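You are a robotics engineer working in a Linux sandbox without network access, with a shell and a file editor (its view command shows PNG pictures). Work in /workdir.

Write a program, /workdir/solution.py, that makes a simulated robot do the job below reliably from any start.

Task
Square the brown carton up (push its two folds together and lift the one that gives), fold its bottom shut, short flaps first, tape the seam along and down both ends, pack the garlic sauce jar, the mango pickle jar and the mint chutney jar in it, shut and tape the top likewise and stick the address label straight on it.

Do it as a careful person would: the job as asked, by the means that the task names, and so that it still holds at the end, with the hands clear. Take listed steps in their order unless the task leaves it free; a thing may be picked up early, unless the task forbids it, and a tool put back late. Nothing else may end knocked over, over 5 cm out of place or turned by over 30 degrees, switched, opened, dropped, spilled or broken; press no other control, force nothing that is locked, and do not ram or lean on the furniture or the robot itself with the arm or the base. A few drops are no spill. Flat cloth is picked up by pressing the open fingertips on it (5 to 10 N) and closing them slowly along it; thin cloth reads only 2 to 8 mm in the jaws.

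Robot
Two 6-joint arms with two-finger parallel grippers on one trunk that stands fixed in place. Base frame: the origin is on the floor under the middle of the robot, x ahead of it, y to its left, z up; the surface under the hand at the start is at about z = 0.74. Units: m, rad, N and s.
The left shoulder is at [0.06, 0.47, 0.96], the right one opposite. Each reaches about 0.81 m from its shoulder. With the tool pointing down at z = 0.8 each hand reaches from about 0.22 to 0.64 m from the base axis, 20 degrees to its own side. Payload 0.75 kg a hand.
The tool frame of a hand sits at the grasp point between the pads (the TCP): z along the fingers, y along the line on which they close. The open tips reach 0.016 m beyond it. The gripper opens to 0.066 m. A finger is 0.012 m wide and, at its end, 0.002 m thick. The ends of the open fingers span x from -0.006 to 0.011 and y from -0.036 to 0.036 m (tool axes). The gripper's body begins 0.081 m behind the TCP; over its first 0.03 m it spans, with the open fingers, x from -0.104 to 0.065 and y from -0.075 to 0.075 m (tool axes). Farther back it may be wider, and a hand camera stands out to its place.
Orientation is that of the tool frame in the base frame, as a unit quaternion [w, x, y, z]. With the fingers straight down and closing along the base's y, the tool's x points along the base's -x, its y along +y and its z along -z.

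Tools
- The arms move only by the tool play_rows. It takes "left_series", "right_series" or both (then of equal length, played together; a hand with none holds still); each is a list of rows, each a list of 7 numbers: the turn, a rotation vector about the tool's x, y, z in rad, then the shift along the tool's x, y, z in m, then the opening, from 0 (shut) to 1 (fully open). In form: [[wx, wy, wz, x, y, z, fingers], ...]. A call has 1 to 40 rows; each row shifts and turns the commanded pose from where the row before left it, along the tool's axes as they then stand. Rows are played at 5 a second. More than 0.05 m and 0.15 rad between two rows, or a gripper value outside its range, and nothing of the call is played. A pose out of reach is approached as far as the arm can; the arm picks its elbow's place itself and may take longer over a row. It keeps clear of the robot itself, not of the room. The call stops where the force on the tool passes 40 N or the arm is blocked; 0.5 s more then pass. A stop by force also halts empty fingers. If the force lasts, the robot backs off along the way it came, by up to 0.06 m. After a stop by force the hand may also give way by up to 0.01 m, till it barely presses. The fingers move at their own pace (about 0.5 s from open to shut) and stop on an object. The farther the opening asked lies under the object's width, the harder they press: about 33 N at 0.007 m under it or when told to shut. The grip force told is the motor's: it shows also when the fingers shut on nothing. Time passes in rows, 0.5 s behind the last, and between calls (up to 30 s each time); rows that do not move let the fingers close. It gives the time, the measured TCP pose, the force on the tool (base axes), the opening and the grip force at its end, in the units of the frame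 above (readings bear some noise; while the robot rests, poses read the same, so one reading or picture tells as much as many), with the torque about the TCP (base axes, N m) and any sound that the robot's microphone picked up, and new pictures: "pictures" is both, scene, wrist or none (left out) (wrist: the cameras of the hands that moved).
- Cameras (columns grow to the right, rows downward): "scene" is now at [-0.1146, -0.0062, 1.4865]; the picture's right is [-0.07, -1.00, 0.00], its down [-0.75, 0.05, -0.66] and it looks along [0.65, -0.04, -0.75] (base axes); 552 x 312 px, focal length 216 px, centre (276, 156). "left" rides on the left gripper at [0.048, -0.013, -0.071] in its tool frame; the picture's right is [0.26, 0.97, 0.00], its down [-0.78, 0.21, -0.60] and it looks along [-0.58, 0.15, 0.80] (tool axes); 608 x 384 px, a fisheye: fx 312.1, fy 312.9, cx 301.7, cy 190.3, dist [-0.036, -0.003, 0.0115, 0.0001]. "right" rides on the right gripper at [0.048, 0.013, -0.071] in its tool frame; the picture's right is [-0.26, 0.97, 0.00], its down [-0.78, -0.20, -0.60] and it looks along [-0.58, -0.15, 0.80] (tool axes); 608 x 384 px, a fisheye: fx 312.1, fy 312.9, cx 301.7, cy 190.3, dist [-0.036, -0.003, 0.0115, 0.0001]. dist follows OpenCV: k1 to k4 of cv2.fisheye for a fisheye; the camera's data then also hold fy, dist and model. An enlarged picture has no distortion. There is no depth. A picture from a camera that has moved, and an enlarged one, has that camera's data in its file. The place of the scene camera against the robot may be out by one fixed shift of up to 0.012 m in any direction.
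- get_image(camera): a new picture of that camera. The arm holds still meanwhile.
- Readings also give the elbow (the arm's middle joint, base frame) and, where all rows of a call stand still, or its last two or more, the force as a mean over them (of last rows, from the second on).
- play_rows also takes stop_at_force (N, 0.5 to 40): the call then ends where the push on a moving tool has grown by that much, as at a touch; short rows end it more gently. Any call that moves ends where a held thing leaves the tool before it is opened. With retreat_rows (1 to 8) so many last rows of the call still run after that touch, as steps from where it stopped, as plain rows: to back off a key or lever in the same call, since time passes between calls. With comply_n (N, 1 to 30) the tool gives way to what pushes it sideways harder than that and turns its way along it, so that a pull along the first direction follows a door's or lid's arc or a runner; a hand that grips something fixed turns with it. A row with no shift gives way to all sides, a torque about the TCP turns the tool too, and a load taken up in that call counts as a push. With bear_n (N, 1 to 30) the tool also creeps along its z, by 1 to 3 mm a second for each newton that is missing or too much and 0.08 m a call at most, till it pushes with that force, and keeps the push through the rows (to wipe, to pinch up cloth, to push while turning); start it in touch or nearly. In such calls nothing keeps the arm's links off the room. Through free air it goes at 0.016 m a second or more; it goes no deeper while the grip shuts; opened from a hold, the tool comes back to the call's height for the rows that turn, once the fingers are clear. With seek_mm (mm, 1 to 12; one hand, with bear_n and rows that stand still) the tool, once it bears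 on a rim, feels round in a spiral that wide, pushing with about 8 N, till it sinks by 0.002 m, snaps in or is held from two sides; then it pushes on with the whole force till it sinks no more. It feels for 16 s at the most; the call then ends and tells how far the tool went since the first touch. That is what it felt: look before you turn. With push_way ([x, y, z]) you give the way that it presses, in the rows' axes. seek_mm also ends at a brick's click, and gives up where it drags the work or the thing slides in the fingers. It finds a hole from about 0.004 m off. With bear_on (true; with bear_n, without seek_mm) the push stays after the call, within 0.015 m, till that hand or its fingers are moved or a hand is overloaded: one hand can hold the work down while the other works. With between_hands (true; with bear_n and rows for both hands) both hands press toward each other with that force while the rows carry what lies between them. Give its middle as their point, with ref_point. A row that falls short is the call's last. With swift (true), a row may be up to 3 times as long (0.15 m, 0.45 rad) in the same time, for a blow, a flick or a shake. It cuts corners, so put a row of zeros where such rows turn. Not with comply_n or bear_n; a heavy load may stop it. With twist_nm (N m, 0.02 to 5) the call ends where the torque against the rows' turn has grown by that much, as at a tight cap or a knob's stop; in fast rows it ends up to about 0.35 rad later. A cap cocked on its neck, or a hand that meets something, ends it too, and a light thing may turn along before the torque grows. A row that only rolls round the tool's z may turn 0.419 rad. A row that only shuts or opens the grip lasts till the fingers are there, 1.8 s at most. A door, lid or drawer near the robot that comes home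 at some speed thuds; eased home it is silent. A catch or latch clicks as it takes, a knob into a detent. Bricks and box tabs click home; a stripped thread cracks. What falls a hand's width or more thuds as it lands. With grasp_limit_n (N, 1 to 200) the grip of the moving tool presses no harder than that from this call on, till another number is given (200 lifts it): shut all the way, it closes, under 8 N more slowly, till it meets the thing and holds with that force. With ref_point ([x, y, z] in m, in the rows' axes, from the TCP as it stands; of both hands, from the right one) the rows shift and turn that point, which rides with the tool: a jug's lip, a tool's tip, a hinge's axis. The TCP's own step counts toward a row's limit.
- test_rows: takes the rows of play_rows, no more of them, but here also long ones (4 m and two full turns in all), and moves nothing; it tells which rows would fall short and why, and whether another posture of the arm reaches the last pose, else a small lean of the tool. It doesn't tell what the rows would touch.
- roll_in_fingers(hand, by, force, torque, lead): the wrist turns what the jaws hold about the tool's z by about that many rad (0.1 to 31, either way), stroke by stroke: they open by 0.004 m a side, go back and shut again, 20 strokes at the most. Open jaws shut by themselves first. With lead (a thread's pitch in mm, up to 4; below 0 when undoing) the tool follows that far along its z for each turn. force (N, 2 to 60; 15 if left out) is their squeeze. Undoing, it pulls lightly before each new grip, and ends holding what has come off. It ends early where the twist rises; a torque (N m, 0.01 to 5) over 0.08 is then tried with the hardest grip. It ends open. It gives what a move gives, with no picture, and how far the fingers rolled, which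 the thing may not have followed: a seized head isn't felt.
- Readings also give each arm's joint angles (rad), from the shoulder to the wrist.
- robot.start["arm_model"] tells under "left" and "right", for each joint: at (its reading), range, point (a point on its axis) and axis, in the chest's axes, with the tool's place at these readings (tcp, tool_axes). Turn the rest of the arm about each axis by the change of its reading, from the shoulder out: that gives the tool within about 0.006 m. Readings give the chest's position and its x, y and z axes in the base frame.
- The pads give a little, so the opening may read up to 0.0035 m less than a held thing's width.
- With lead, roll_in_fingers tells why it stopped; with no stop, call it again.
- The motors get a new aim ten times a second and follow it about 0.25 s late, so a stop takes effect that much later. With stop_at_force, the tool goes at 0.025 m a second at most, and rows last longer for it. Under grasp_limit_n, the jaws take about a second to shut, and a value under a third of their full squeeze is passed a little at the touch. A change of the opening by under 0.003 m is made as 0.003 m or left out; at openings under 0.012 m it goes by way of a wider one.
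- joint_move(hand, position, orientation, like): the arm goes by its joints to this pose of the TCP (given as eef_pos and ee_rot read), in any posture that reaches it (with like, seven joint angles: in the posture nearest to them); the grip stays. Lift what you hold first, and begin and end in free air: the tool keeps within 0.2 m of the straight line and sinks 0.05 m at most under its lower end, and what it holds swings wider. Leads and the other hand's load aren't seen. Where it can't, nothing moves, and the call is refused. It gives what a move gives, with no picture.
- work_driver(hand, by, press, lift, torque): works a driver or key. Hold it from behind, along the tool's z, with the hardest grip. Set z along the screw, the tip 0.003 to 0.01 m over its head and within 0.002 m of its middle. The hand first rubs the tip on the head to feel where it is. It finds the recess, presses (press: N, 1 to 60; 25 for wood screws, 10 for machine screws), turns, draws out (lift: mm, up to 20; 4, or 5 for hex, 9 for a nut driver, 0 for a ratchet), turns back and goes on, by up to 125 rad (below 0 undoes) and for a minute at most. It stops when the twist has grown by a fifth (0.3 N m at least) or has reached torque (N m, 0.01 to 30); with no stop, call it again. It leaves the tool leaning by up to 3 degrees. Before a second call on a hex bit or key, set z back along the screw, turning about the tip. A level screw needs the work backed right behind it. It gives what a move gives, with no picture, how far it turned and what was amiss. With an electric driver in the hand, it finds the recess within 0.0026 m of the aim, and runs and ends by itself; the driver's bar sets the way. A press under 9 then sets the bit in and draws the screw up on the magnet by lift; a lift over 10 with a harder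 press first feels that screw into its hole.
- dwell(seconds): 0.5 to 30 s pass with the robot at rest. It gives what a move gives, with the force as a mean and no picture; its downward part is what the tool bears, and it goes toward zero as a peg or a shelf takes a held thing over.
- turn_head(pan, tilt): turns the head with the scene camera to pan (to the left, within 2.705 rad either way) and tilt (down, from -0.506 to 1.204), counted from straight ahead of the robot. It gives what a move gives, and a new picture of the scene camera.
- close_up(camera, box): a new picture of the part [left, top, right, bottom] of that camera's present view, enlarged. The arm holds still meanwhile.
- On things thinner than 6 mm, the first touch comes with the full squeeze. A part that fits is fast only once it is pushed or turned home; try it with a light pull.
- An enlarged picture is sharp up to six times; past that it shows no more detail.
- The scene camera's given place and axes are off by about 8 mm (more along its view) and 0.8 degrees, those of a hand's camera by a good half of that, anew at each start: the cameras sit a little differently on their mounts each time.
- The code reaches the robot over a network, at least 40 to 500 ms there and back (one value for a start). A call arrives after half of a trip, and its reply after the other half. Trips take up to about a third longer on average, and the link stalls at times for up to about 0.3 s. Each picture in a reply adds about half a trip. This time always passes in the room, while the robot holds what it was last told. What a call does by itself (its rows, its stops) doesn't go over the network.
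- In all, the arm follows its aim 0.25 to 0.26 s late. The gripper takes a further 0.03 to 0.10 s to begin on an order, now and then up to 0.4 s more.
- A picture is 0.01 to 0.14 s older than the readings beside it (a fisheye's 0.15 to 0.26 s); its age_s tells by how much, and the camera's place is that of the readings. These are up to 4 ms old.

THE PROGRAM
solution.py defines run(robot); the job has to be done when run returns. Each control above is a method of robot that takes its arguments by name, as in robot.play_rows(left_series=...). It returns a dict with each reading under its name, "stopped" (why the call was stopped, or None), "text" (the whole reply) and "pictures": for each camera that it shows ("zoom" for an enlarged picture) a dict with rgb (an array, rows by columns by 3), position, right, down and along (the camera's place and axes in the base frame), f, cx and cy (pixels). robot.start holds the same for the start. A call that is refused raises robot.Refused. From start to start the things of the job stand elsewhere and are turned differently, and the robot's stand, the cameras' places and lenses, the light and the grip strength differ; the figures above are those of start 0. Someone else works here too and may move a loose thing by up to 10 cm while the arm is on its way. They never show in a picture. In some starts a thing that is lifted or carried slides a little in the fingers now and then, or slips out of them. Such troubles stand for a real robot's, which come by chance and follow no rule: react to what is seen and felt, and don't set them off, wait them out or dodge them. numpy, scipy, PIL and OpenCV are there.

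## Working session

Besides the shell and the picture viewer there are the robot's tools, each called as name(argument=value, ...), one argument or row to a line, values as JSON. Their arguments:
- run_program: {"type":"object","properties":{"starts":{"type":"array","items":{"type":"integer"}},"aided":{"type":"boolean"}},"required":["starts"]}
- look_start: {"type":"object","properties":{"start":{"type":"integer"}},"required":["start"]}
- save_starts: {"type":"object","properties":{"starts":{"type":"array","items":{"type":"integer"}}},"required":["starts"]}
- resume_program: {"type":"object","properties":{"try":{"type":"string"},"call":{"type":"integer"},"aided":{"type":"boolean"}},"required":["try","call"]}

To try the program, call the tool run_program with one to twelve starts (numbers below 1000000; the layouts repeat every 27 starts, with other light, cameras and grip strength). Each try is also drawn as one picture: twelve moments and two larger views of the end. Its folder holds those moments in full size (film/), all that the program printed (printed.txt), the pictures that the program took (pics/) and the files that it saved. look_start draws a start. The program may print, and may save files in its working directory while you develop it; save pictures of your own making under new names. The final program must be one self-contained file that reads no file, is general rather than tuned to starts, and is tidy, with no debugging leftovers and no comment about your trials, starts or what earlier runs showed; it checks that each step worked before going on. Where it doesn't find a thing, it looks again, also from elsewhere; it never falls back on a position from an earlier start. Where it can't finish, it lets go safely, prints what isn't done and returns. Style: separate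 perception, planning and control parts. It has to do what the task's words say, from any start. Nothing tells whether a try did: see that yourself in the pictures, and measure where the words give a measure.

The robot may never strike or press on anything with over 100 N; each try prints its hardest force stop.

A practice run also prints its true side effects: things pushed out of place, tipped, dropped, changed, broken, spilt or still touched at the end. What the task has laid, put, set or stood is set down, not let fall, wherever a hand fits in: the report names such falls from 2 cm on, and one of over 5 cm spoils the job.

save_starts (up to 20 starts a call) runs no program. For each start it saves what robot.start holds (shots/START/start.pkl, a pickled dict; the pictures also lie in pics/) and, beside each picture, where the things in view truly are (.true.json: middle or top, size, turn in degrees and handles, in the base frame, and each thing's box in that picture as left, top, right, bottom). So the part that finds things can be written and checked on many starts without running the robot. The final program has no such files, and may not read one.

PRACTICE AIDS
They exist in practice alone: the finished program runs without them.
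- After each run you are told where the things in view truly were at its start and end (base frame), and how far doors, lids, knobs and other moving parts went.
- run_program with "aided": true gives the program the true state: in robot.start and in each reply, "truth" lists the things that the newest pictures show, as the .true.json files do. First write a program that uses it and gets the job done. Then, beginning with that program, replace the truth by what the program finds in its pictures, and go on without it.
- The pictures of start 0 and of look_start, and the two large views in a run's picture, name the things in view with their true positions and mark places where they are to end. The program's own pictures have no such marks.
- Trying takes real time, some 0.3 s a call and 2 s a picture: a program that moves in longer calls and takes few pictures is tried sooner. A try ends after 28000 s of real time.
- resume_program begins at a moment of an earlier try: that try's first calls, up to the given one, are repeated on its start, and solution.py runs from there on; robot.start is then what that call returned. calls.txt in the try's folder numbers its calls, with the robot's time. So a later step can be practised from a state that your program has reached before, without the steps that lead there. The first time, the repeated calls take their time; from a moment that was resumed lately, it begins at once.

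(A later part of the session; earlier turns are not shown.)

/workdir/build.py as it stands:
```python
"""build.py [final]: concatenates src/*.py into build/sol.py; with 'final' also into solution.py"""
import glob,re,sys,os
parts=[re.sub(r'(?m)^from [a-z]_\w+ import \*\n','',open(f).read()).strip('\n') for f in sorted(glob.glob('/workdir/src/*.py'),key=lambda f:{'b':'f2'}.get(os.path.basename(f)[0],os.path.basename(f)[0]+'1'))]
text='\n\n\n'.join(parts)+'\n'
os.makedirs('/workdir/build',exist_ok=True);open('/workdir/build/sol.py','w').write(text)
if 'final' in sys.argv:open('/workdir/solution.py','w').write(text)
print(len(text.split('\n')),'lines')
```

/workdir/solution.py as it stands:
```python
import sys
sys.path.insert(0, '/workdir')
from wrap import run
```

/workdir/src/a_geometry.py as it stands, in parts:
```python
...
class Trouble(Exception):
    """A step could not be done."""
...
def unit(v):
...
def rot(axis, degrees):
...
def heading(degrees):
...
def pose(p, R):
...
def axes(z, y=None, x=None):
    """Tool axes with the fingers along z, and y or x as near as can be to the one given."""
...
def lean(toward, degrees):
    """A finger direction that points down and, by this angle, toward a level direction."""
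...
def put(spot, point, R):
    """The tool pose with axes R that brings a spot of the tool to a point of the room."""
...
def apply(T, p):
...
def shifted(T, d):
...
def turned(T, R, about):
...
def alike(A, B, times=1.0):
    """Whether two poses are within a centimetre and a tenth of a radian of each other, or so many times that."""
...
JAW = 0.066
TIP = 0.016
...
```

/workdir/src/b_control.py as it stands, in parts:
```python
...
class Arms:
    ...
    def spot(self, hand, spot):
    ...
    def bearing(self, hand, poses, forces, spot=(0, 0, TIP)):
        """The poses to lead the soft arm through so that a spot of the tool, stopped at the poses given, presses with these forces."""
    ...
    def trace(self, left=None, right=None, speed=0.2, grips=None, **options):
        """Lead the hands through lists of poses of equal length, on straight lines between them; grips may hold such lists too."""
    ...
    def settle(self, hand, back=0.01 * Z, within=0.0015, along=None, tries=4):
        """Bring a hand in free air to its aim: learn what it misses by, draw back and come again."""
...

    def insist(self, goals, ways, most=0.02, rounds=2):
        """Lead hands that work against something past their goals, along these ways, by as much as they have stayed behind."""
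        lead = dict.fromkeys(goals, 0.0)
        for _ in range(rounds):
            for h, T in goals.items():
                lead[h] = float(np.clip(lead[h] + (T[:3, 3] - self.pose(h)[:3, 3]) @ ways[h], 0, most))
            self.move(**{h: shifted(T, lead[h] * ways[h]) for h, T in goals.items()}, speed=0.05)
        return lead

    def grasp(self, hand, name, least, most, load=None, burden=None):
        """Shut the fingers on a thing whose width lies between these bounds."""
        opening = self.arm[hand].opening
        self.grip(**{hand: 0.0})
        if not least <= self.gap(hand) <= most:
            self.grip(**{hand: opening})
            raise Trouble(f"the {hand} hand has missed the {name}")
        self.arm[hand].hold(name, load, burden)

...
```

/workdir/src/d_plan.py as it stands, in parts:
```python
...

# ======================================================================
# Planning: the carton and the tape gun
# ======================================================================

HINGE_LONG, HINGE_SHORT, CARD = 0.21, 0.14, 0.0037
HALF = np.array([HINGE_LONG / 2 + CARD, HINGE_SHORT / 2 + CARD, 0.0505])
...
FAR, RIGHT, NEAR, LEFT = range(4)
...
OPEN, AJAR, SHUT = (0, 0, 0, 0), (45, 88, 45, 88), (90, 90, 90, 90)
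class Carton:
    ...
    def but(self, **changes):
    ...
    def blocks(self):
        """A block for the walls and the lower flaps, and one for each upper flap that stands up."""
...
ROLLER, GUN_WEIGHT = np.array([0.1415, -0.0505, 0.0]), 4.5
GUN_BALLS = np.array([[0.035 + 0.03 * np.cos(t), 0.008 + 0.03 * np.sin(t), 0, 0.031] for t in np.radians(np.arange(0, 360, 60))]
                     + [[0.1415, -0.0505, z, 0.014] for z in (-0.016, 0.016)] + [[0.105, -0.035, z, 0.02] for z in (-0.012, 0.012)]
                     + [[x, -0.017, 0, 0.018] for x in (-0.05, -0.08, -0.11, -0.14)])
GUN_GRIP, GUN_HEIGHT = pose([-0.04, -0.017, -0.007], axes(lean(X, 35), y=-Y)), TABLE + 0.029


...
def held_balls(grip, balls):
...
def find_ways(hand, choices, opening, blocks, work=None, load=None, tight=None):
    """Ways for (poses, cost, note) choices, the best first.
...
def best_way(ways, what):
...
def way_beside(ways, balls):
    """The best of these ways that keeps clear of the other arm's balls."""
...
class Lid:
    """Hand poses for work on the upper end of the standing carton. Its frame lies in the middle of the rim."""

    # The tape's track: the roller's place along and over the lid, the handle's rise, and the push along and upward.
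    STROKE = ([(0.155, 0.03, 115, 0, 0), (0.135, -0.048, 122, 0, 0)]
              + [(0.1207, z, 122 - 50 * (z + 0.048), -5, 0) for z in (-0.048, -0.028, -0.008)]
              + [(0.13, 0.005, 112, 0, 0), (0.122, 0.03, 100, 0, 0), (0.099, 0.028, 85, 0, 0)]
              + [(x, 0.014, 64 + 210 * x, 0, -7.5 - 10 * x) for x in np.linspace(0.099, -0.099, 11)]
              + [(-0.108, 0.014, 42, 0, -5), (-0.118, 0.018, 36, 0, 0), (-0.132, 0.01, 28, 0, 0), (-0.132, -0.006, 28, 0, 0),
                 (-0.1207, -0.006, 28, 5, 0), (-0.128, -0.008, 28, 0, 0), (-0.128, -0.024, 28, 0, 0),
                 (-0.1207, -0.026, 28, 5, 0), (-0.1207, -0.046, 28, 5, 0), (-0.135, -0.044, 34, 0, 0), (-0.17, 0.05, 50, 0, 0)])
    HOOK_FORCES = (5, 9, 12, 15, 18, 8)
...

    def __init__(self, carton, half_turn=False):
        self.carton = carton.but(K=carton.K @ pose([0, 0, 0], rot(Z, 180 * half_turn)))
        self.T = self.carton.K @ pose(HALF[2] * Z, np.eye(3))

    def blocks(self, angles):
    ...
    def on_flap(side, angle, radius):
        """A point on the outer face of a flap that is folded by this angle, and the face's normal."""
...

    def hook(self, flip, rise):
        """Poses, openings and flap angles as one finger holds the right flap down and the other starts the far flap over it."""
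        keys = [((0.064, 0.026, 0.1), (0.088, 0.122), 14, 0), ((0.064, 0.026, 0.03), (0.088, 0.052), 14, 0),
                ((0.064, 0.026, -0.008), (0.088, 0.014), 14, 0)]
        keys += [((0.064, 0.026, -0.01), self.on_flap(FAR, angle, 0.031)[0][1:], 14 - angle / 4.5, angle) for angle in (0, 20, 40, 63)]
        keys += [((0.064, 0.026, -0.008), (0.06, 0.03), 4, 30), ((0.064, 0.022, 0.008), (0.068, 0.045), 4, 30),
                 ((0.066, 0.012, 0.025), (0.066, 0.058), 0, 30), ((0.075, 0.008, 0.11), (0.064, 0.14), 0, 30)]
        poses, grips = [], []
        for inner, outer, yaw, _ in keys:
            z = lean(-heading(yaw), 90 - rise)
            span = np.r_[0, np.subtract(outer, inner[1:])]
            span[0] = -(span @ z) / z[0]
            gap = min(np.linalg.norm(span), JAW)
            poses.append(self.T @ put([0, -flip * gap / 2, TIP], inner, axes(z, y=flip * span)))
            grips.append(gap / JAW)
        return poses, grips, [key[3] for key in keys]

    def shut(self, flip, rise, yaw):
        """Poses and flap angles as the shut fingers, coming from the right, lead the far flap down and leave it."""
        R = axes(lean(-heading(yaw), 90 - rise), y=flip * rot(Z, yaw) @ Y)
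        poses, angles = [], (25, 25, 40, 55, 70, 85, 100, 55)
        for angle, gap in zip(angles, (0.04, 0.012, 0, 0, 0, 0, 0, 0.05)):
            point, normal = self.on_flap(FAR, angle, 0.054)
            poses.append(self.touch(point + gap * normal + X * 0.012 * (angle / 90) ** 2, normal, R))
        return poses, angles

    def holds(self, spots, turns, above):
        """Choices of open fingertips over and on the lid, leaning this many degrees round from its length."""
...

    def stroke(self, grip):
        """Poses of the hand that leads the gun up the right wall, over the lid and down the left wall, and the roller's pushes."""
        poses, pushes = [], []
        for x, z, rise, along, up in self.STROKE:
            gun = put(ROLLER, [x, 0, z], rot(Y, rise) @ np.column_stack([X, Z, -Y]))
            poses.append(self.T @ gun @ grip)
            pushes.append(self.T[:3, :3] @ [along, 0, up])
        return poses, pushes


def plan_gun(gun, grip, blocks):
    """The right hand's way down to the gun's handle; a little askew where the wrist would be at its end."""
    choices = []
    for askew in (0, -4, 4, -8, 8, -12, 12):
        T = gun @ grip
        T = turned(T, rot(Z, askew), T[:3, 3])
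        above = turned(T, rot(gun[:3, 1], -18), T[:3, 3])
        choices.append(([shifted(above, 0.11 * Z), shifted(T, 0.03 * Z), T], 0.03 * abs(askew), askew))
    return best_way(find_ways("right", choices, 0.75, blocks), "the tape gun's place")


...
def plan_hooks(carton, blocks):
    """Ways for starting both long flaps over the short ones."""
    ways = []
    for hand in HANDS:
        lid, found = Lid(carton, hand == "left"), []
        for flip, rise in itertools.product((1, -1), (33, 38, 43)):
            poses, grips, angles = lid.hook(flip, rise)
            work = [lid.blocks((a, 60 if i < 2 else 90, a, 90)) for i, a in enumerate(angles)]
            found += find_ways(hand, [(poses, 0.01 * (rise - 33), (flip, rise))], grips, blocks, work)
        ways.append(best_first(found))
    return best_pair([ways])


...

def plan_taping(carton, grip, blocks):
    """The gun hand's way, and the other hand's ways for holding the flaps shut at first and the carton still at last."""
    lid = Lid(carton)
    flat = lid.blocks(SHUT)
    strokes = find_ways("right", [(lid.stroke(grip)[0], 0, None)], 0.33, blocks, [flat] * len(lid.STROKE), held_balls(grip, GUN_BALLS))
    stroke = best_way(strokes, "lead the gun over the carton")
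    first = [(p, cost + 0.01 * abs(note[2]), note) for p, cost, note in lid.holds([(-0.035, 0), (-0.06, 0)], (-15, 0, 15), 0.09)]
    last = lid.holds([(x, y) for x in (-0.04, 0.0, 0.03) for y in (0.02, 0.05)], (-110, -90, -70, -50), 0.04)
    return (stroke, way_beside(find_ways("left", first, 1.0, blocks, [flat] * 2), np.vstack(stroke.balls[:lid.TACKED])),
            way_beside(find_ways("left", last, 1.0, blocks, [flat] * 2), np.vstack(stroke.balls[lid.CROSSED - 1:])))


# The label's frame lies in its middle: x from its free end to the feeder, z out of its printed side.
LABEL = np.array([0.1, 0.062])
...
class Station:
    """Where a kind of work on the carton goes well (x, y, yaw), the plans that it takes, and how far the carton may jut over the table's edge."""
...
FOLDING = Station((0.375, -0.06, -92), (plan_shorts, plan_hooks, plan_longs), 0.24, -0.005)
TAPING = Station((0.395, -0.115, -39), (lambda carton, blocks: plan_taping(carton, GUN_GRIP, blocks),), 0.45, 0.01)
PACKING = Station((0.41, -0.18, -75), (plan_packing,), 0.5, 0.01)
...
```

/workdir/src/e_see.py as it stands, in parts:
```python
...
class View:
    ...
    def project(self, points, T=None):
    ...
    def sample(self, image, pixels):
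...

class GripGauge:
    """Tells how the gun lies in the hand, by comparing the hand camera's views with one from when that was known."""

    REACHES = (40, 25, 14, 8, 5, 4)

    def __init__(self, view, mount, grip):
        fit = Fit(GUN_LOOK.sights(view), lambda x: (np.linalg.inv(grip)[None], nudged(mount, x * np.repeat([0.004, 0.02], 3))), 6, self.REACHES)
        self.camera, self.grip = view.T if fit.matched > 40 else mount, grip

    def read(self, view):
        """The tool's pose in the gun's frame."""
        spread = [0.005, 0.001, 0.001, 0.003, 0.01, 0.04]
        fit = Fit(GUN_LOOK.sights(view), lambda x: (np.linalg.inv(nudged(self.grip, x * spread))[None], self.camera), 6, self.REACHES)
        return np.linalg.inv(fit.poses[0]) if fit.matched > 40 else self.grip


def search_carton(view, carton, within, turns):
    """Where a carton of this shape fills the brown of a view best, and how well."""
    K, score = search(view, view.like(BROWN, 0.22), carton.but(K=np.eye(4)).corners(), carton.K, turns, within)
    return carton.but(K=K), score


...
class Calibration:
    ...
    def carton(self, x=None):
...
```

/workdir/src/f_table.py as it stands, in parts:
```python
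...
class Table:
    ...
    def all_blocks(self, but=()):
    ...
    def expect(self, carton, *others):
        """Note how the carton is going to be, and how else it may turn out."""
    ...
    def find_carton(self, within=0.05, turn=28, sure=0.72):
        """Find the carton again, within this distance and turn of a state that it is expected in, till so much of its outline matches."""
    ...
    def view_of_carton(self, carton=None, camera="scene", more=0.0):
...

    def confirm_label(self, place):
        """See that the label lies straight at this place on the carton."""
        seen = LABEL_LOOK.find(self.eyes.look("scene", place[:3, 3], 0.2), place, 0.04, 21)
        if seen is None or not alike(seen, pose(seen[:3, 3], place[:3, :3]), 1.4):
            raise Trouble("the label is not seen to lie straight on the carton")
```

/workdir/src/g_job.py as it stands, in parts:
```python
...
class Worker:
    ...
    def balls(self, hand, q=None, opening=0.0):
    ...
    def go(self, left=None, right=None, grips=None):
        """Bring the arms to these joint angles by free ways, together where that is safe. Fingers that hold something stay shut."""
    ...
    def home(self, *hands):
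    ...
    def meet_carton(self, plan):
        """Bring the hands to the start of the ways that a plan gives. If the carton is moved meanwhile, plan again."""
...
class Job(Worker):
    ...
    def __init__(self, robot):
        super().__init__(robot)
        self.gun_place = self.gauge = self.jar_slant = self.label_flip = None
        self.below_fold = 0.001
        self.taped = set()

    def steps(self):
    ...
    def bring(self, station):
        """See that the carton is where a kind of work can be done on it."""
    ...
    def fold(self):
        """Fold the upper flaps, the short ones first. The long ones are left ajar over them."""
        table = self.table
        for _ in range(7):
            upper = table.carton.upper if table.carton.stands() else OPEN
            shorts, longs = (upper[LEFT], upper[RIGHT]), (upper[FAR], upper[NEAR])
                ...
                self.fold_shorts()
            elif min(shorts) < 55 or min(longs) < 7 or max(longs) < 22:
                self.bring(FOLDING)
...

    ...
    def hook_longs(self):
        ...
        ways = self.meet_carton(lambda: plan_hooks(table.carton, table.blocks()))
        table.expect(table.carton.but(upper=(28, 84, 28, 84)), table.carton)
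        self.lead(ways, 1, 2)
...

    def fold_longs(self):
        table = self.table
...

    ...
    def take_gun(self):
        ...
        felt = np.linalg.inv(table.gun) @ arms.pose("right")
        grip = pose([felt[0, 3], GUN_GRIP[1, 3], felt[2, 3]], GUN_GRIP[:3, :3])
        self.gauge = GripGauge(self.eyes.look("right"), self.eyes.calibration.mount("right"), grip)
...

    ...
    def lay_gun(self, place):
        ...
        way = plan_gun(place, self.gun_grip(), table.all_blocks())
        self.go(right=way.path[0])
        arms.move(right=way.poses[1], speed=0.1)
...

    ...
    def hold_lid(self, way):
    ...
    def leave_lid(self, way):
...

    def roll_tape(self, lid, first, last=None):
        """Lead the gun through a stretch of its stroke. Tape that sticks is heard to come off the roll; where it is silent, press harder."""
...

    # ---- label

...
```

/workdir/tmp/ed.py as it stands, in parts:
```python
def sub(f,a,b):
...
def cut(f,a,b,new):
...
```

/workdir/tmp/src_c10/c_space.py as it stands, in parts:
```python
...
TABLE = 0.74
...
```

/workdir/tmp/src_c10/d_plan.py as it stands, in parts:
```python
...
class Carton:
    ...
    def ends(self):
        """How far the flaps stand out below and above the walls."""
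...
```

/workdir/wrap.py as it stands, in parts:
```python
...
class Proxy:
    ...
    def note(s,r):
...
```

```bash
cd /workdir/tmp; cat > e20.py <<'E'
from ed import *
P='../src/d_plan.py';J='../src/g_job.py';S='../src/e_see.py';T='../src/f_table.py';B='../src/b_control.py'
cut(P,'''    # The tape's track:''','''    def __init__(self, carton, half_turn''','''    # The tape's way, in stretches: the roller's place along and over the lid, the handle's rise, and the push along and upward.
    SHOWN = [(0.0, 0.1, 55, 0, 0)]
    COME = [(0.16, 0.05, 115, 0, 0), (0.136, -0.052, 122, 0, 0)]
    UP = [(0.1207, z, 122 - 45 * (z + 0.052), -4.5, 0) for z in np.linspace(-0.052, -0.007, 6)]
    ROUND = [(0.134, 0.003, 112, 0, 0), (0.126, 0.031, 100, 0, 0), (0.1, 0.029, 85, 0, 0)]
    TOP = [(x, 0.014, 64 + 210 * x, 0, -7.5 - 10 * x) for x in np.linspace(0.1, -0.1, 11)]
    OVER = [(-0.118, 0.02, 36, 0, 0), (-0.133, 0.012, 28, 0, 0), (-0.133, -0.009, 28, 0, 0)]
    DOWN = ([(-0.1207, -0.009, 28, 4.5, 0), (-0.13, -0.01, 28, 0, 0), (-0.13, -0.026, 28, 0, 0)]
            + [(-0.1207, z, 28, 4.5, 0) for z in (-0.027, -0.037, -0.047)])
    LEAVE = [(-0.138, -0.044, 34, 0, 0), (-0.17, 0.05, 50, 0, 0)]
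    STROKE = COME + UP + ROUND + TOP + OVER + DOWN + LEAVE
    TACKS = 4

''')
cut(P,'''    def hook(self, flip, rise):''','''    def shut(self''','''    def hook(self, flip, rise):
        """Poses, openings, pushes and flap angles as one finger holds the right flap down and the other leads the far flap over it."""
        held = (0.076, 0.023, -0.002)
        keys = [((0.076, 0.023, z), (0.088, z + 0.02), 14, (0, -push), 0) for z, push in ((0.11, 0), (0.04, 0), (-0.002, 8))]
        for angle, radius in ((0, 0.031), (20, 0.034), (40, 0.037), (55, 0.039), (68, 0.04)):
            point, normal = self.on_flap(FAR, angle, radius)
            keys.append((held, point[1:], 14 - angle / 3.5, -0.3 / radius * normal[1:] * [0.6, 1] - [0, 11], angle))
        keys += [(held, (0.069, 0.036), 5, (0, -6), 36)]
        keys += [((x, y, z), (y + 0.049, z + 0.036), 5, (0, 0), 36) for x, y, z in ((0.08, 0.023, 0.009), (0.092, 0.017, 0.024), (0.094, 0.012, 0.11))]
        poses, grips = [], []
        for inner, outer, yaw, _, _ in keys:
            z = lean(-heading(yaw), 90 - rise)
            span = np.r_[0, np.subtract(outer, inner[1:])]
            span[0] = -(span @ z) / z[0]
            gap = min(np.linalg.norm(span), JAW)
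            poses.append(self.T @ put([0, -flip * gap / 2, TIP], inner, axes(z, y=flip * span)))
            grips.append(gap / JAW)
        return poses, grips, np.array([self.T[:3, 1:3] @ key[3] for key in keys]), [key[4] for key in keys]

''')
cut(P,'''    def stroke(self, grip):''','''def plan_gun(''','''    def stroke(self, grip, keys):
        """Poses of the hand that leads the gun through these keys of its way, and the roller's pushes."""
        poses = [self.T @ put(ROLLER, [x, 0, z], rot(Y, rise) @ np.column_stack([X, Z, -Y])) @ grip for x, z, rise, _, _ in keys]
        return poses, [self.T[:3, :3] @ [along, 0, up] for *_, along, up in keys]


''')
sub(P,'''            poses, grips, angles = lid.hook(flip, rise)''','''            poses, grips, pushes, angles = lid.hook(flip, rise)''')
sub(P,'''0.01 * (rise - 33), (flip, rise))], grips''','''0.01 * (rise - 33), pushes)], grips''')
sub(P,'''"""Ways for starting both long flaps over the short ones."""''','''"""Ways for starting both long flaps over the short ones; their notes are the pushes."""''')
cut(P,'''def plan_taping(''','''# The label's frame''','''def plan_taping(carton, grip, blocks):
    """The gun hand's way, and the other hand's ways for holding the flaps shut at first and the carton still at last."""
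    lid = Lid(carton)
    flat, keys = lid.blocks(SHUT), lid.SHOWN + lid.STROKE
    strokes = find_ways("right", [(lid.stroke(grip, keys)[0], 0, None)], 0.33, blocks, [flat] * len(keys), held_balls(grip, GUN_BALLS))
    stroke, top = best_way(strokes, "lead the gun over the carton"), keys.index(lid.TOP[0])
    first = [(p, cost + 0.01 * abs(note[2]), note) for p, cost, note in lid.holds([(-0.035, 0), (-0.06, 0)], (-15, 0, 15), 0.09)]
    last = lid.holds([(x, y) for x in (-0.04, 0.0, 0.03) for y in (0.02, 0.05)], (-110, -90, -70, -50), 0.04)
    return (stroke, way_beside(find_ways("left", first, 1.0, blocks, [flat] * 2), np.vstack(stroke.balls[1:top + lid.TACKS])),
            way_beside(find_ways("left", last, 1.0, blocks, [flat] * 2), np.vstack(stroke.balls[top + len(lid.TOP) - 1:])))


''')
sub(P,'''GUN_GRIP, GUN_HEIGHT = pose([-0.04, -0.017, -0.007], axes(lean(X, 35), y=-Y)), TABLE + 0.029''','''GUN_GRIP, GUN_HEIGHT = pose([-0.04, -0.017, -0.007], axes(lean(X, 35), y=-Y)), TABLE + 0.029
DROOPED_GRIP = turned(GUN_GRIP, rot(Y, -13), GUN_GRIP[:3, 3])''')
sub(P,'''TAPING = Station((0.395, -0.115, -39), (lambda carton, blocks: plan_taping(carton, GUN_GRIP, blocks),), 0.45, 0.01)''',
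'''TAPING = Station((0.385, -0.125, -39), [lambda carton, blocks, g=g: plan_taping(carton, g, blocks) for g in (DROOPED_GRIP, GUN_GRIP)], 0.45, 0.03)''')
cut(J,'''        table.expect(table.carton.but(upper=(28, 84''','''    def fold_longs''','''        table.expect(table.carton.but(upper=(34, 85, 34, 85)), table.carton)
        self.lead(ways, 1, 2)
        arms.trace(*(arms.bearing(way.hand, way.poses[2:-1], way.note[2:-1]) for way in ways), speed=0.04, grips={way.hand: way.grips[2:-1] for way in ways})
        self.lead(ways, -1, speed=0.1)

''')
sub(J,"or max(longs) < 22:","or max(longs) < 25:")
sub(J,'''        self.gun_place = self.gauge = self.jar_slant = self.label_flip = None
        self.below_fold = 0.001
        self.taped = set()''','''        self.gun_place = self.gun_grip = self.jar_slant = self.label_flip = None
        self.below_fold = 0.001''')
sub(J,'''                self.taped = set()
''','')
cut(J,'''        grip = pose([felt[0, 3]''','''        self.go(right=way.path[0])''','''        self.gun_grip = pose([felt[0, 3], GUN_GRIP[1, 3], felt[2, 3]], GUN_GRIP[:3, :3])
        arms.arm["right"].burden = (GUN_WEIGHT, apply(np.linalg.inv(self.gun_grip), [0.02, 0, 0]))
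        arms.trace(right=way.poses[1::-1], speed=0.1)

    def lay_gun(self, place):
        arms, table = self.arms, self.table
        way = plan_gun(place, self.gun_grip, table.all_blocks())
''')
cut(J,'''    def roll_tape(''','''    # ---- label''','''    def show_gun(self):
        """Hold the gun over the carton and see how it lies in the hand, since it droops when it is lifted. Gives the grip."""
        table = self.table
        self.meet_carton(lambda: plan_taping(table.carton, self.gun_grip, table.blocks())[:1])
        return table.find_grip(self.gun_grip)

    def lay_strip(self):
        """Lay one strip from the right wall over the seam to the left wall. Gives how many lengths were heard to stick on each wall."""
        arms, table = self.arms, self.table
        grip = self.show_gun()
        _, holder, steadier = plan_taping(table.carton, grip, table.blocks())
        lid = Lid(table.carton)
        roller = Roller(arms, lid, grip)
        roller.lead(lid.COME[:1], 0.12)
        table.expect(table.carton.but(upper=SHUT), table.carton)
        self.hold_lid(holder)
        roller.lead(lid.COME[1:], 0.08)
        arms.settle("right", 0.01 * lid.T[:3, 0])
        right = roller.lay_wall(lid.UP)
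        roller.lead(lid.ROUND)
        roller.lay_top(lid.TOP[:lid.TACKS])
        self.leave_lid(holder)
        roller.lay_top(lid.TOP[lid.TACKS:])
        self.hold_lid(steadier)
        roller.lead(lid.OVER)
        arms.settle("right", 0.008 * Z)
        left = roller.lay_wall(lid.DOWN)
        roller.lead(lid.LEAVE, 0.08)
        self.leave_lid(steadier)
        return right, left

    def tape(self, last=False):
        """Tape the seam and down both ends. Where the strip has not stuck, another is laid over it."""
        table, walls = self.table, (0, 0)
        for needed in (3, 2, 2):
            self.bring(TAPING)
            self.take_gun()
            walls = np.maximum(walls, self.lay_strip())
            self.lay_gun(self.gun_place if last else table.gun)
            self.home()
            table.find_carton()
            top, left = table.find_tape()
            if top.all() and min(walls[0], max(walls[1], left.sum())) >= needed:
                break
        else:
            raise Trouble("the tape has not stuck all along")
        table.expect(table.carton.but(upper=SHUT))
        if last and not alike(table.gun, self.gun_place, 2.5):
            self.take_gun()
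            self.lay_gun(self.gun_place)
            self.home()

''')
sub(J,'''# ======================================================================
# Control: the job
''','''class Roller:
    """Leads the tape gun's roller over the carton. It feels where the card truly is, and hears the tape come off the roll."""

    def __init__(self, arms, lid, grip):
        self.arms, self.lid, self.grip = arms, lid, grip
        self.spot, self.felt = apply(np.linalg.inv(grip), ROLLER), np.zeros(3)

    def lead(self, keys, speed=0.05):
        self.arms.trace(right=[shifted(T, self.felt) for T in self.lid.stroke(self.grip, keys)[0]], speed=speed)

    def roll(self, key, times=1.0):
        """Go to one key of the way and push there so many times as hard as it says. Gives how often tape was heard to stick."""
        arms, ((T,), (push,)) = self.arms, self.lid.stroke(self.grip, [key])
        arms.heard = []
        for _ in range(3):
            goal = shifted(T, self.felt)
            arms.trace(right=arms.bearing("right", [goal], push * times, self.spot), speed=0.04)
            off = arms.spot("right", self.spot) - apply(goal, self.spot)
            deeper = off @ unit(push) if push.any() else 0.0
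            if arms.gap("right") > 0.0235 or np.linalg.norm(self.felt) > 0.035 or np.linalg.norm(off) > 0.02 + abs(deeper):
                raise Trouble("the gun's roller does not run as it should")
            if abs(deeper) < 0.0025:
                break
            self.felt += unit(push) * np.clip(deeper, -0.006, 0.012)
        return arms.heard.count("rip")

    def lay_wall(self, keys):
        """Roll along a wall; once more and harder if not all three lengths of tape stick. Gives how many have."""
        rips = sum(self.roll(key) for key in keys)
        if rips < 3:
            rips += sum(self.roll(key, 1.3) for key in keys[-2::-1] + keys[1:])
        return rips

    def lay_top(self, keys):
        """Roll along the seam, a length of tape at a time, and push harder where none sticks."""
        for key in keys:
            if not self.roll(key):
                self.roll(key, 1.4)


# ======================================================================
# Control: the job
''')
cut(S,'class GripGauge:','def search_carton','')
sub(T,'''    def confirm_label(self''','''    def find_grip(self, grip):
        """How the gun lies in the right hand, which took it with this grip."""
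        return grip

    def find_tape(self):
        """Which lengths of tape are seen to differ from the card beside them, along the seam and down the left wall."""
        view, lid = self.view_of_carton(), Lid(self.carton)

        def taped(middles, least):
            def colour(ys):
                pixels = view.project(apply(lid.T, np.array([[m + y * Y for y in ys] for m in middles])))
                return np.column_stack([np.median(view.sample(image, pixels), axis=1) for image in (*view.tint.transpose(2, 0, 1), 0.6 * view.light)])

            ys = np.linspace(0.007, 0.017, 5)
            return np.linalg.norm(colour(np.r_[ys, -ys]) - colour(np.r_[ys + 0.028, -ys - 0.028]), axis=1) > least

        return (taped(np.linspace([0.097, 0, CARD / 2], [-0.097, 0, CARD / 2], 11), 0.13),
                taped(np.array([[-HALF[0], 0, z] for z in (-0.01, -0.028, -0.047)]), 0.08))

    def confirm_label(self''')
cut(B,'    def insist(','    def grasp(','')
E
python3 e20.py; cd ..; grep -n "def apply" -A4 src/a_geometry.py; cat dry.py | head -70
```

```text
89:def apply(T, p):
90-    return np.asarray(p, float) @ T[:3, :3].T + T[:3, 3]
91-
92-
93-def shifted(T, d):
"""Kinematic dry run with believed perception: python3 dry.py LAYOUT.."""
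import sys,os,json,pickle,time
import wrap
from wrap import *
class Fake:
    class Refused(Exception):pass
    def __init__(s,n):
        s.start=pickle.load(open(f'/workdir/shots/{n}/start.pkl','rb'));s.t=0
        s.th={t['name']:t for c in('left','right','scene') for t in json.load(open(f'/workdir/shots/{n}/pics/000_{c}.true.json'))['things']}
        for k in range(102,113):
            if k%27==n and os.path.exists(f'/workdir/runs/081_start{k}/cal.pkl'):s.th={**pickle.load(open(f'/workdir/runs/081_start{k}/cal.pkl','rb'))['truth'],**s.th}
        if 'red tape gun' not in s.th:print('no gun');s.th['red tape gun']=dict(centre=[0.477,-0.486,0],yaw=10)
        s.q={h:np.array(s.start[h+'_joint angles'])[[0,1,3,4,5,6]] for h in HANDS};s.g={h:1 for h in HANDS}
        s.T={h:forward(h,s.q[h]) for h in HANDS};s.m=dict(s.q)
    def reply(s,**k):
        r=dict(time_s=round(s.t,1),stopped=None,text='heard: rip',pictures={})
        for h in HANDS:
            T=forward(h,s.m[h]);x,y,z,w=Rotation.from_matrix(T[:3,:3]).as_quat()
            r.update({h+'_eef_pos':list(T[:3,3]),h+'_ee_rot':[w,x,y,z],h+'_finger_gap':max(s.g[h]*JAW,G.width.get(h,0)),h+'_joint angles':list(np.insert(s.m[h],2,0))})
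        r.update(k);return r
    def play_rows(s,left_series=None,right_series=None,**k):
        for h,rows in zip(HANDS,(left_series,right_series)):
            for r in rows or []:
                assert len(rows)<=40 and np.linalg.norm(r[:3])<=0.15 and np.linalg.norm(r[3:6])<=0.05 and 0<=r[6]<=1,r
                s.T[h]=s.T[h]@pose(r[3:6],rot_exp(r[:3]));q=inverse(h,s.T[h],s.q[h])
                if not within_limits(q,0):log('LIMIT',h,q);continue
                if np.abs(q-s.q[h]).max()>0.7:log('JUMP',h,s.q[h],q)
                s.q[h]=q;s.g[h]=r[6];sag,band=joint_lag(h,q);s.m[h]=np.clip(s.m[h],q+sag-band,q+sag+band)
                if r[6]>0.1:G.width[h]=0
        s.t+=0.2*len(left_series or right_series)+0.9
        return s.reply()
    def joint_move(s,hand,position,orientation,like=None):
        w,x,y,z=orientation;s.T[hand]=pose(position,Rotation.from_quat([x,y,z,w]).as_matrix());s.q[hand]=inverse(hand,s.T[hand],np.array(like)[[0,1,3,4,5,6]]);s.t+=0.9;return s.reply()
    def dwell(s,seconds):s.t+=seconds;return s.reply()
G.width={};G.save=False
def look_round(s):
    s.home();th=G.robot.r.th;t=s.table;P=lambda n,z,dy=0:pose([*th[n]['centre'][:2],z],rot(Z,th[n]['yaw']+dy))
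    t.edge=pickle.load(open('/workdir/tmp/edges.pkl','rb'))[G.n][0] if os.path.exists('/workdir/tmp/edges.pkl') else 0.25
    t.gun=s.gun_place=P('red tape gun',GUN_HEIGHT);t.label=P('address label',TABLE+LABEL_HEIGHT,90);t.board=P('preserves board',TABLE)
    t.leaflet=P('carton leaflet',TABLE,90);t.leaflet=t.leaflet@pose([-0.088,0,0],np.eye(3))
    t.jars={n:np.array(th[n]['centre'])-0.033*Z for n in LIDS}
    K=true_carton(list(th.values()))[0];t.carton=lying_flat(K[:3,3],yaw_of(K[:3,0]));log(desc(t.carton),t.edge,short(t.leaflet),yaw_of(t.leaflet[:3,0]),yaw_of(t.label[:3,0]))
    s.eyes.look=lambda *a:None
    class Cal:mount=lambda s,h:None
    s.eyes.calibration=Cal()
Job.look_round=look_round
class Gauge:
    def __init__(s,v,m,g):s.grip=g
    def read(s,v):return s.grip
sol.GripGauge=Gauge
def find_carton(s,*a):s.perhaps=();log('carton',desc(s.carton))
Table.find_carton=find_carton;Table.carton_is_still=lambda s:True
Table.find_jar=Table.find_gun=Table.find_label=lambda *a:0.0
def cp(s,name,foot,hand):del s.jars[name];s.packed.append(name)
Table.confirm_packed=cp;Table.confirm_label=lambda *a:None
_g=Arms.grasp
def grasp(s,hand,name,least,most,*a,**k):G.width[hand]=(least+most)/2;return _g(s,hand,name,least,most,*a,**k)
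Arms.grasp=grasp
Job.lift_fold=lambda s,tube:(20,0.048)
if __name__=='__main__':
    for n in map(int,sys.argv[1:]):
        os.makedirs(f'/workdir/tmp/dry{n}',exist_ok=True);os.chdir(f'/workdir/tmp/dry{n}');G.out=open('log.txt','w');G.n=n;G.step=0;G.order=-1;G.depth=0;print('layout',n);run(Fake(n),{'until':99})
```

```bash
cd /workdir; grep -n "class Roller\|def lay_strip\|def show_gun\|def find_tape\|GripGauge\|def insist\|self.taped\|gun_grip()" src/*.py; cat tmp/ed.py; python3 build.py && python3 -c "import sys;sys.path.insert(0,'build');import sol;print('ok')"
```

```text
src/f_table.py:196:    def find_tape(self):
src/g_job.py:114:class Roller:
src/g_job.py:522:    def show_gun(self):
src/g_job.py:528:    def lay_strip(self):
def sub(f,a,b):
    f='/workdir/src/'+f;s=open(f).read();assert s.count(a)==1,(f,a,s.count(a));open(f,'w').write(s.replace(a,b))
def cut(f,a,b,new):
    f='/workdir/src/'+f;s=open(f).read();assert s.count(a)==1,(f,a,s.count(a));i=s.index(a);j=s.index(b,i) if b else len(s);open(f,'w').write(s[:i]+new+s[j:])
2613 lines
ok
```

```bash
cd /workdir; for s in 221 223; do echo "#### $s"; sed -n '/== turning/,$p' runs/085_start$s/log.txt | grep -v "> start\|> bring" | sed 's/ lo\[[0-9, -]*\]//; s/z\[.*\]//; s/  */ /g' | cut -c1-170 | head -26; done
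```

```text
#### 221
 439 919 == turning the carton over
 448 952 find_carton (430 -138 814) y-60.6 sq91 lies up[90, 90, 90, 90] | TRUE (431 -139 813) y-61.8 sq90 fb90 
 448 952 place [(410 -180 792) y-75.0 sq91 lies up[90, 90, 90, 90] 1] 
 448 952 > carry (410 -180 792) y-75.0 sq91 lies up[90, 90, 90, 90]
 454 965 grasp right carton gap 0.0024 miss (-1 0 -0) 
 460 978 find_carton (406 -178 792) y-74.2 sq91 stands up[1, 2, 1, 0] | TRUE (404 -179 792) y-75.3 sq90 rb90 
 460 978 == packing the jars
 460 978 > take_jar left mint chutney jar 20
 463 982 find_jar mint chutney jar left (379 142 749) moved 0.1 | TRUE (382 143 782) y-101.0 tilt0 
 465 984 find_jar mint chutney jar left (380 144 749) moved 2.1 | TRUE (382 143 782) y-101.0 tilt0 
 467 988 grasp left mint chutney jar gap 0.0398 miss (1 -0 -0) 
 468 990 > stand_jar left (261 0 740) 20
 475 1005 > take_jar right mint chutney jar 16
 478 1013 find_jar mint chutney jar right (260 1 740) moved 1.4 | TRUE (261 0 773) y-160.0 tilt0 
 480 1014 find_jar mint chutney jar right (260 0 740) moved 0.6 | TRUE (261 0 773) y-160.0 tilt0 
 482 1018 grasp right mint chutney jar gap 0.0398 miss (1 1 1) 
 499 1042 PRINT Trouble in packing the jars: the mint chutney jar is not to be seen in the carton
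 499 1042 > recover
 499 1042 > withdraw right
 503 1052 find_jar garlic sauce jar None (408 298 749) moved 0.0 | TRUE (414 300 782) y-101.0 tilt0 
 504 1052 find_jar mango pickle jar None (394 220 749) moved 0.4 | TRUE (398 222 782) y-101.0 tilt0 
 508 1052 PRINT Trouble in packing the jars: the mint chutney jar is not to be seen
 508 1052 > recover
 509 1052 find_jar garlic sauce jar None (408 298 749) moved 0.0 | TRUE (414 300 782) y-101.0 tilt0 
 510 1052 find_jar mango pickle jar None (394 220 749) moved 0.1 | TRUE (398 222 782) y-101.0 tilt0 
 514 1052 PRINT Trouble in packing the jars: the mint chutney jar is not to be seen
#### 223
 355 744 == turning the carton over
 365 768 find_carton (430 -136 814) y-62.5 sq91 lies up[90, 90, 90, 90] | TRUE (440 -138 814) y-63.3 sq90 bt1 ft1 rb90 
 365 768 place [(395 -165 792) y-75.0 sq91 lies up[90, 90, 90, 90] 1] 
 365 768 > carry (395 -165 792) y-75.0 sq91 lies up[90, 90, 90, 90]
 369 781 grasp right carton gap 0.0024 miss (1 1 0) 
 375 794 find_carton (396 -165 792) y-74.9 sq90 stands up[0, 1, 0, 0] | TRUE (404 -166 792) y-75.3 sq90 bb90 bt1 rb90 
 375 794 == packing the jars
 375 794 > take_jar left mint chutney jar 20
 377 798 find_jar mint chutney jar left (382 222 749) moved 1.0 | TRUE (392 221 782) y-56.0 tilt0 
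 379 800 find_jar mint chutney jar left (383 221 749) moved 1.6 | TRUE (392 221 782) y-56.0 tilt0 
 381 804 grasp left mint chutney jar gap 0.0402 miss (-0 2 -2) 
 382 805 > stand_jar left (253 0 740) 20
 391 824 > take_jar right mint chutney jar 16
 394 835 find_jar mint chutney jar right (248 -3 740) moved 5.4 | TRUE (259 -3 773) y-132.0 tilt0 
 397 838 find_jar mint chutney jar right (249 -3 740) moved 0.8 | TRUE (259 -3 773) y-132.0 tilt0 
 399 842 grasp right mint chutney jar gap 0.0421 miss (-1 -1 -0) 
 409 860 PRINT Trouble in packing the jars: the mint chutney jar is not to be seen in the carton
 409 860 > recover
 409 860 > withdraw right
 413 870 find_jar garlic sauce jar None (291 353 749) moved 0.1 | TRUE (302 353 782) y-56.0 tilt0 
 414 870 find_jar mango pickle jar None (337 287 749) moved 0.1 | TRUE (347 287 782) y-56.0 tilt0 
 418 870 PRINT Trouble in packing the jars: the mint chutney jar is not to be seen
 418 870 > recover
 419 870 find_jar garlic sauce jar None (291 353 749) moved 0.0 | TRUE (302 353 782) y-56.0 tilt0 
 420 870 find_jar mango pickle jar None (337 287 749) moved 0.0 | TRUE (347 287 782) y-56.0 tilt0 
 424 870 PRINT Trouble in packing the jars: the mint chutney jar is not to be seen
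```

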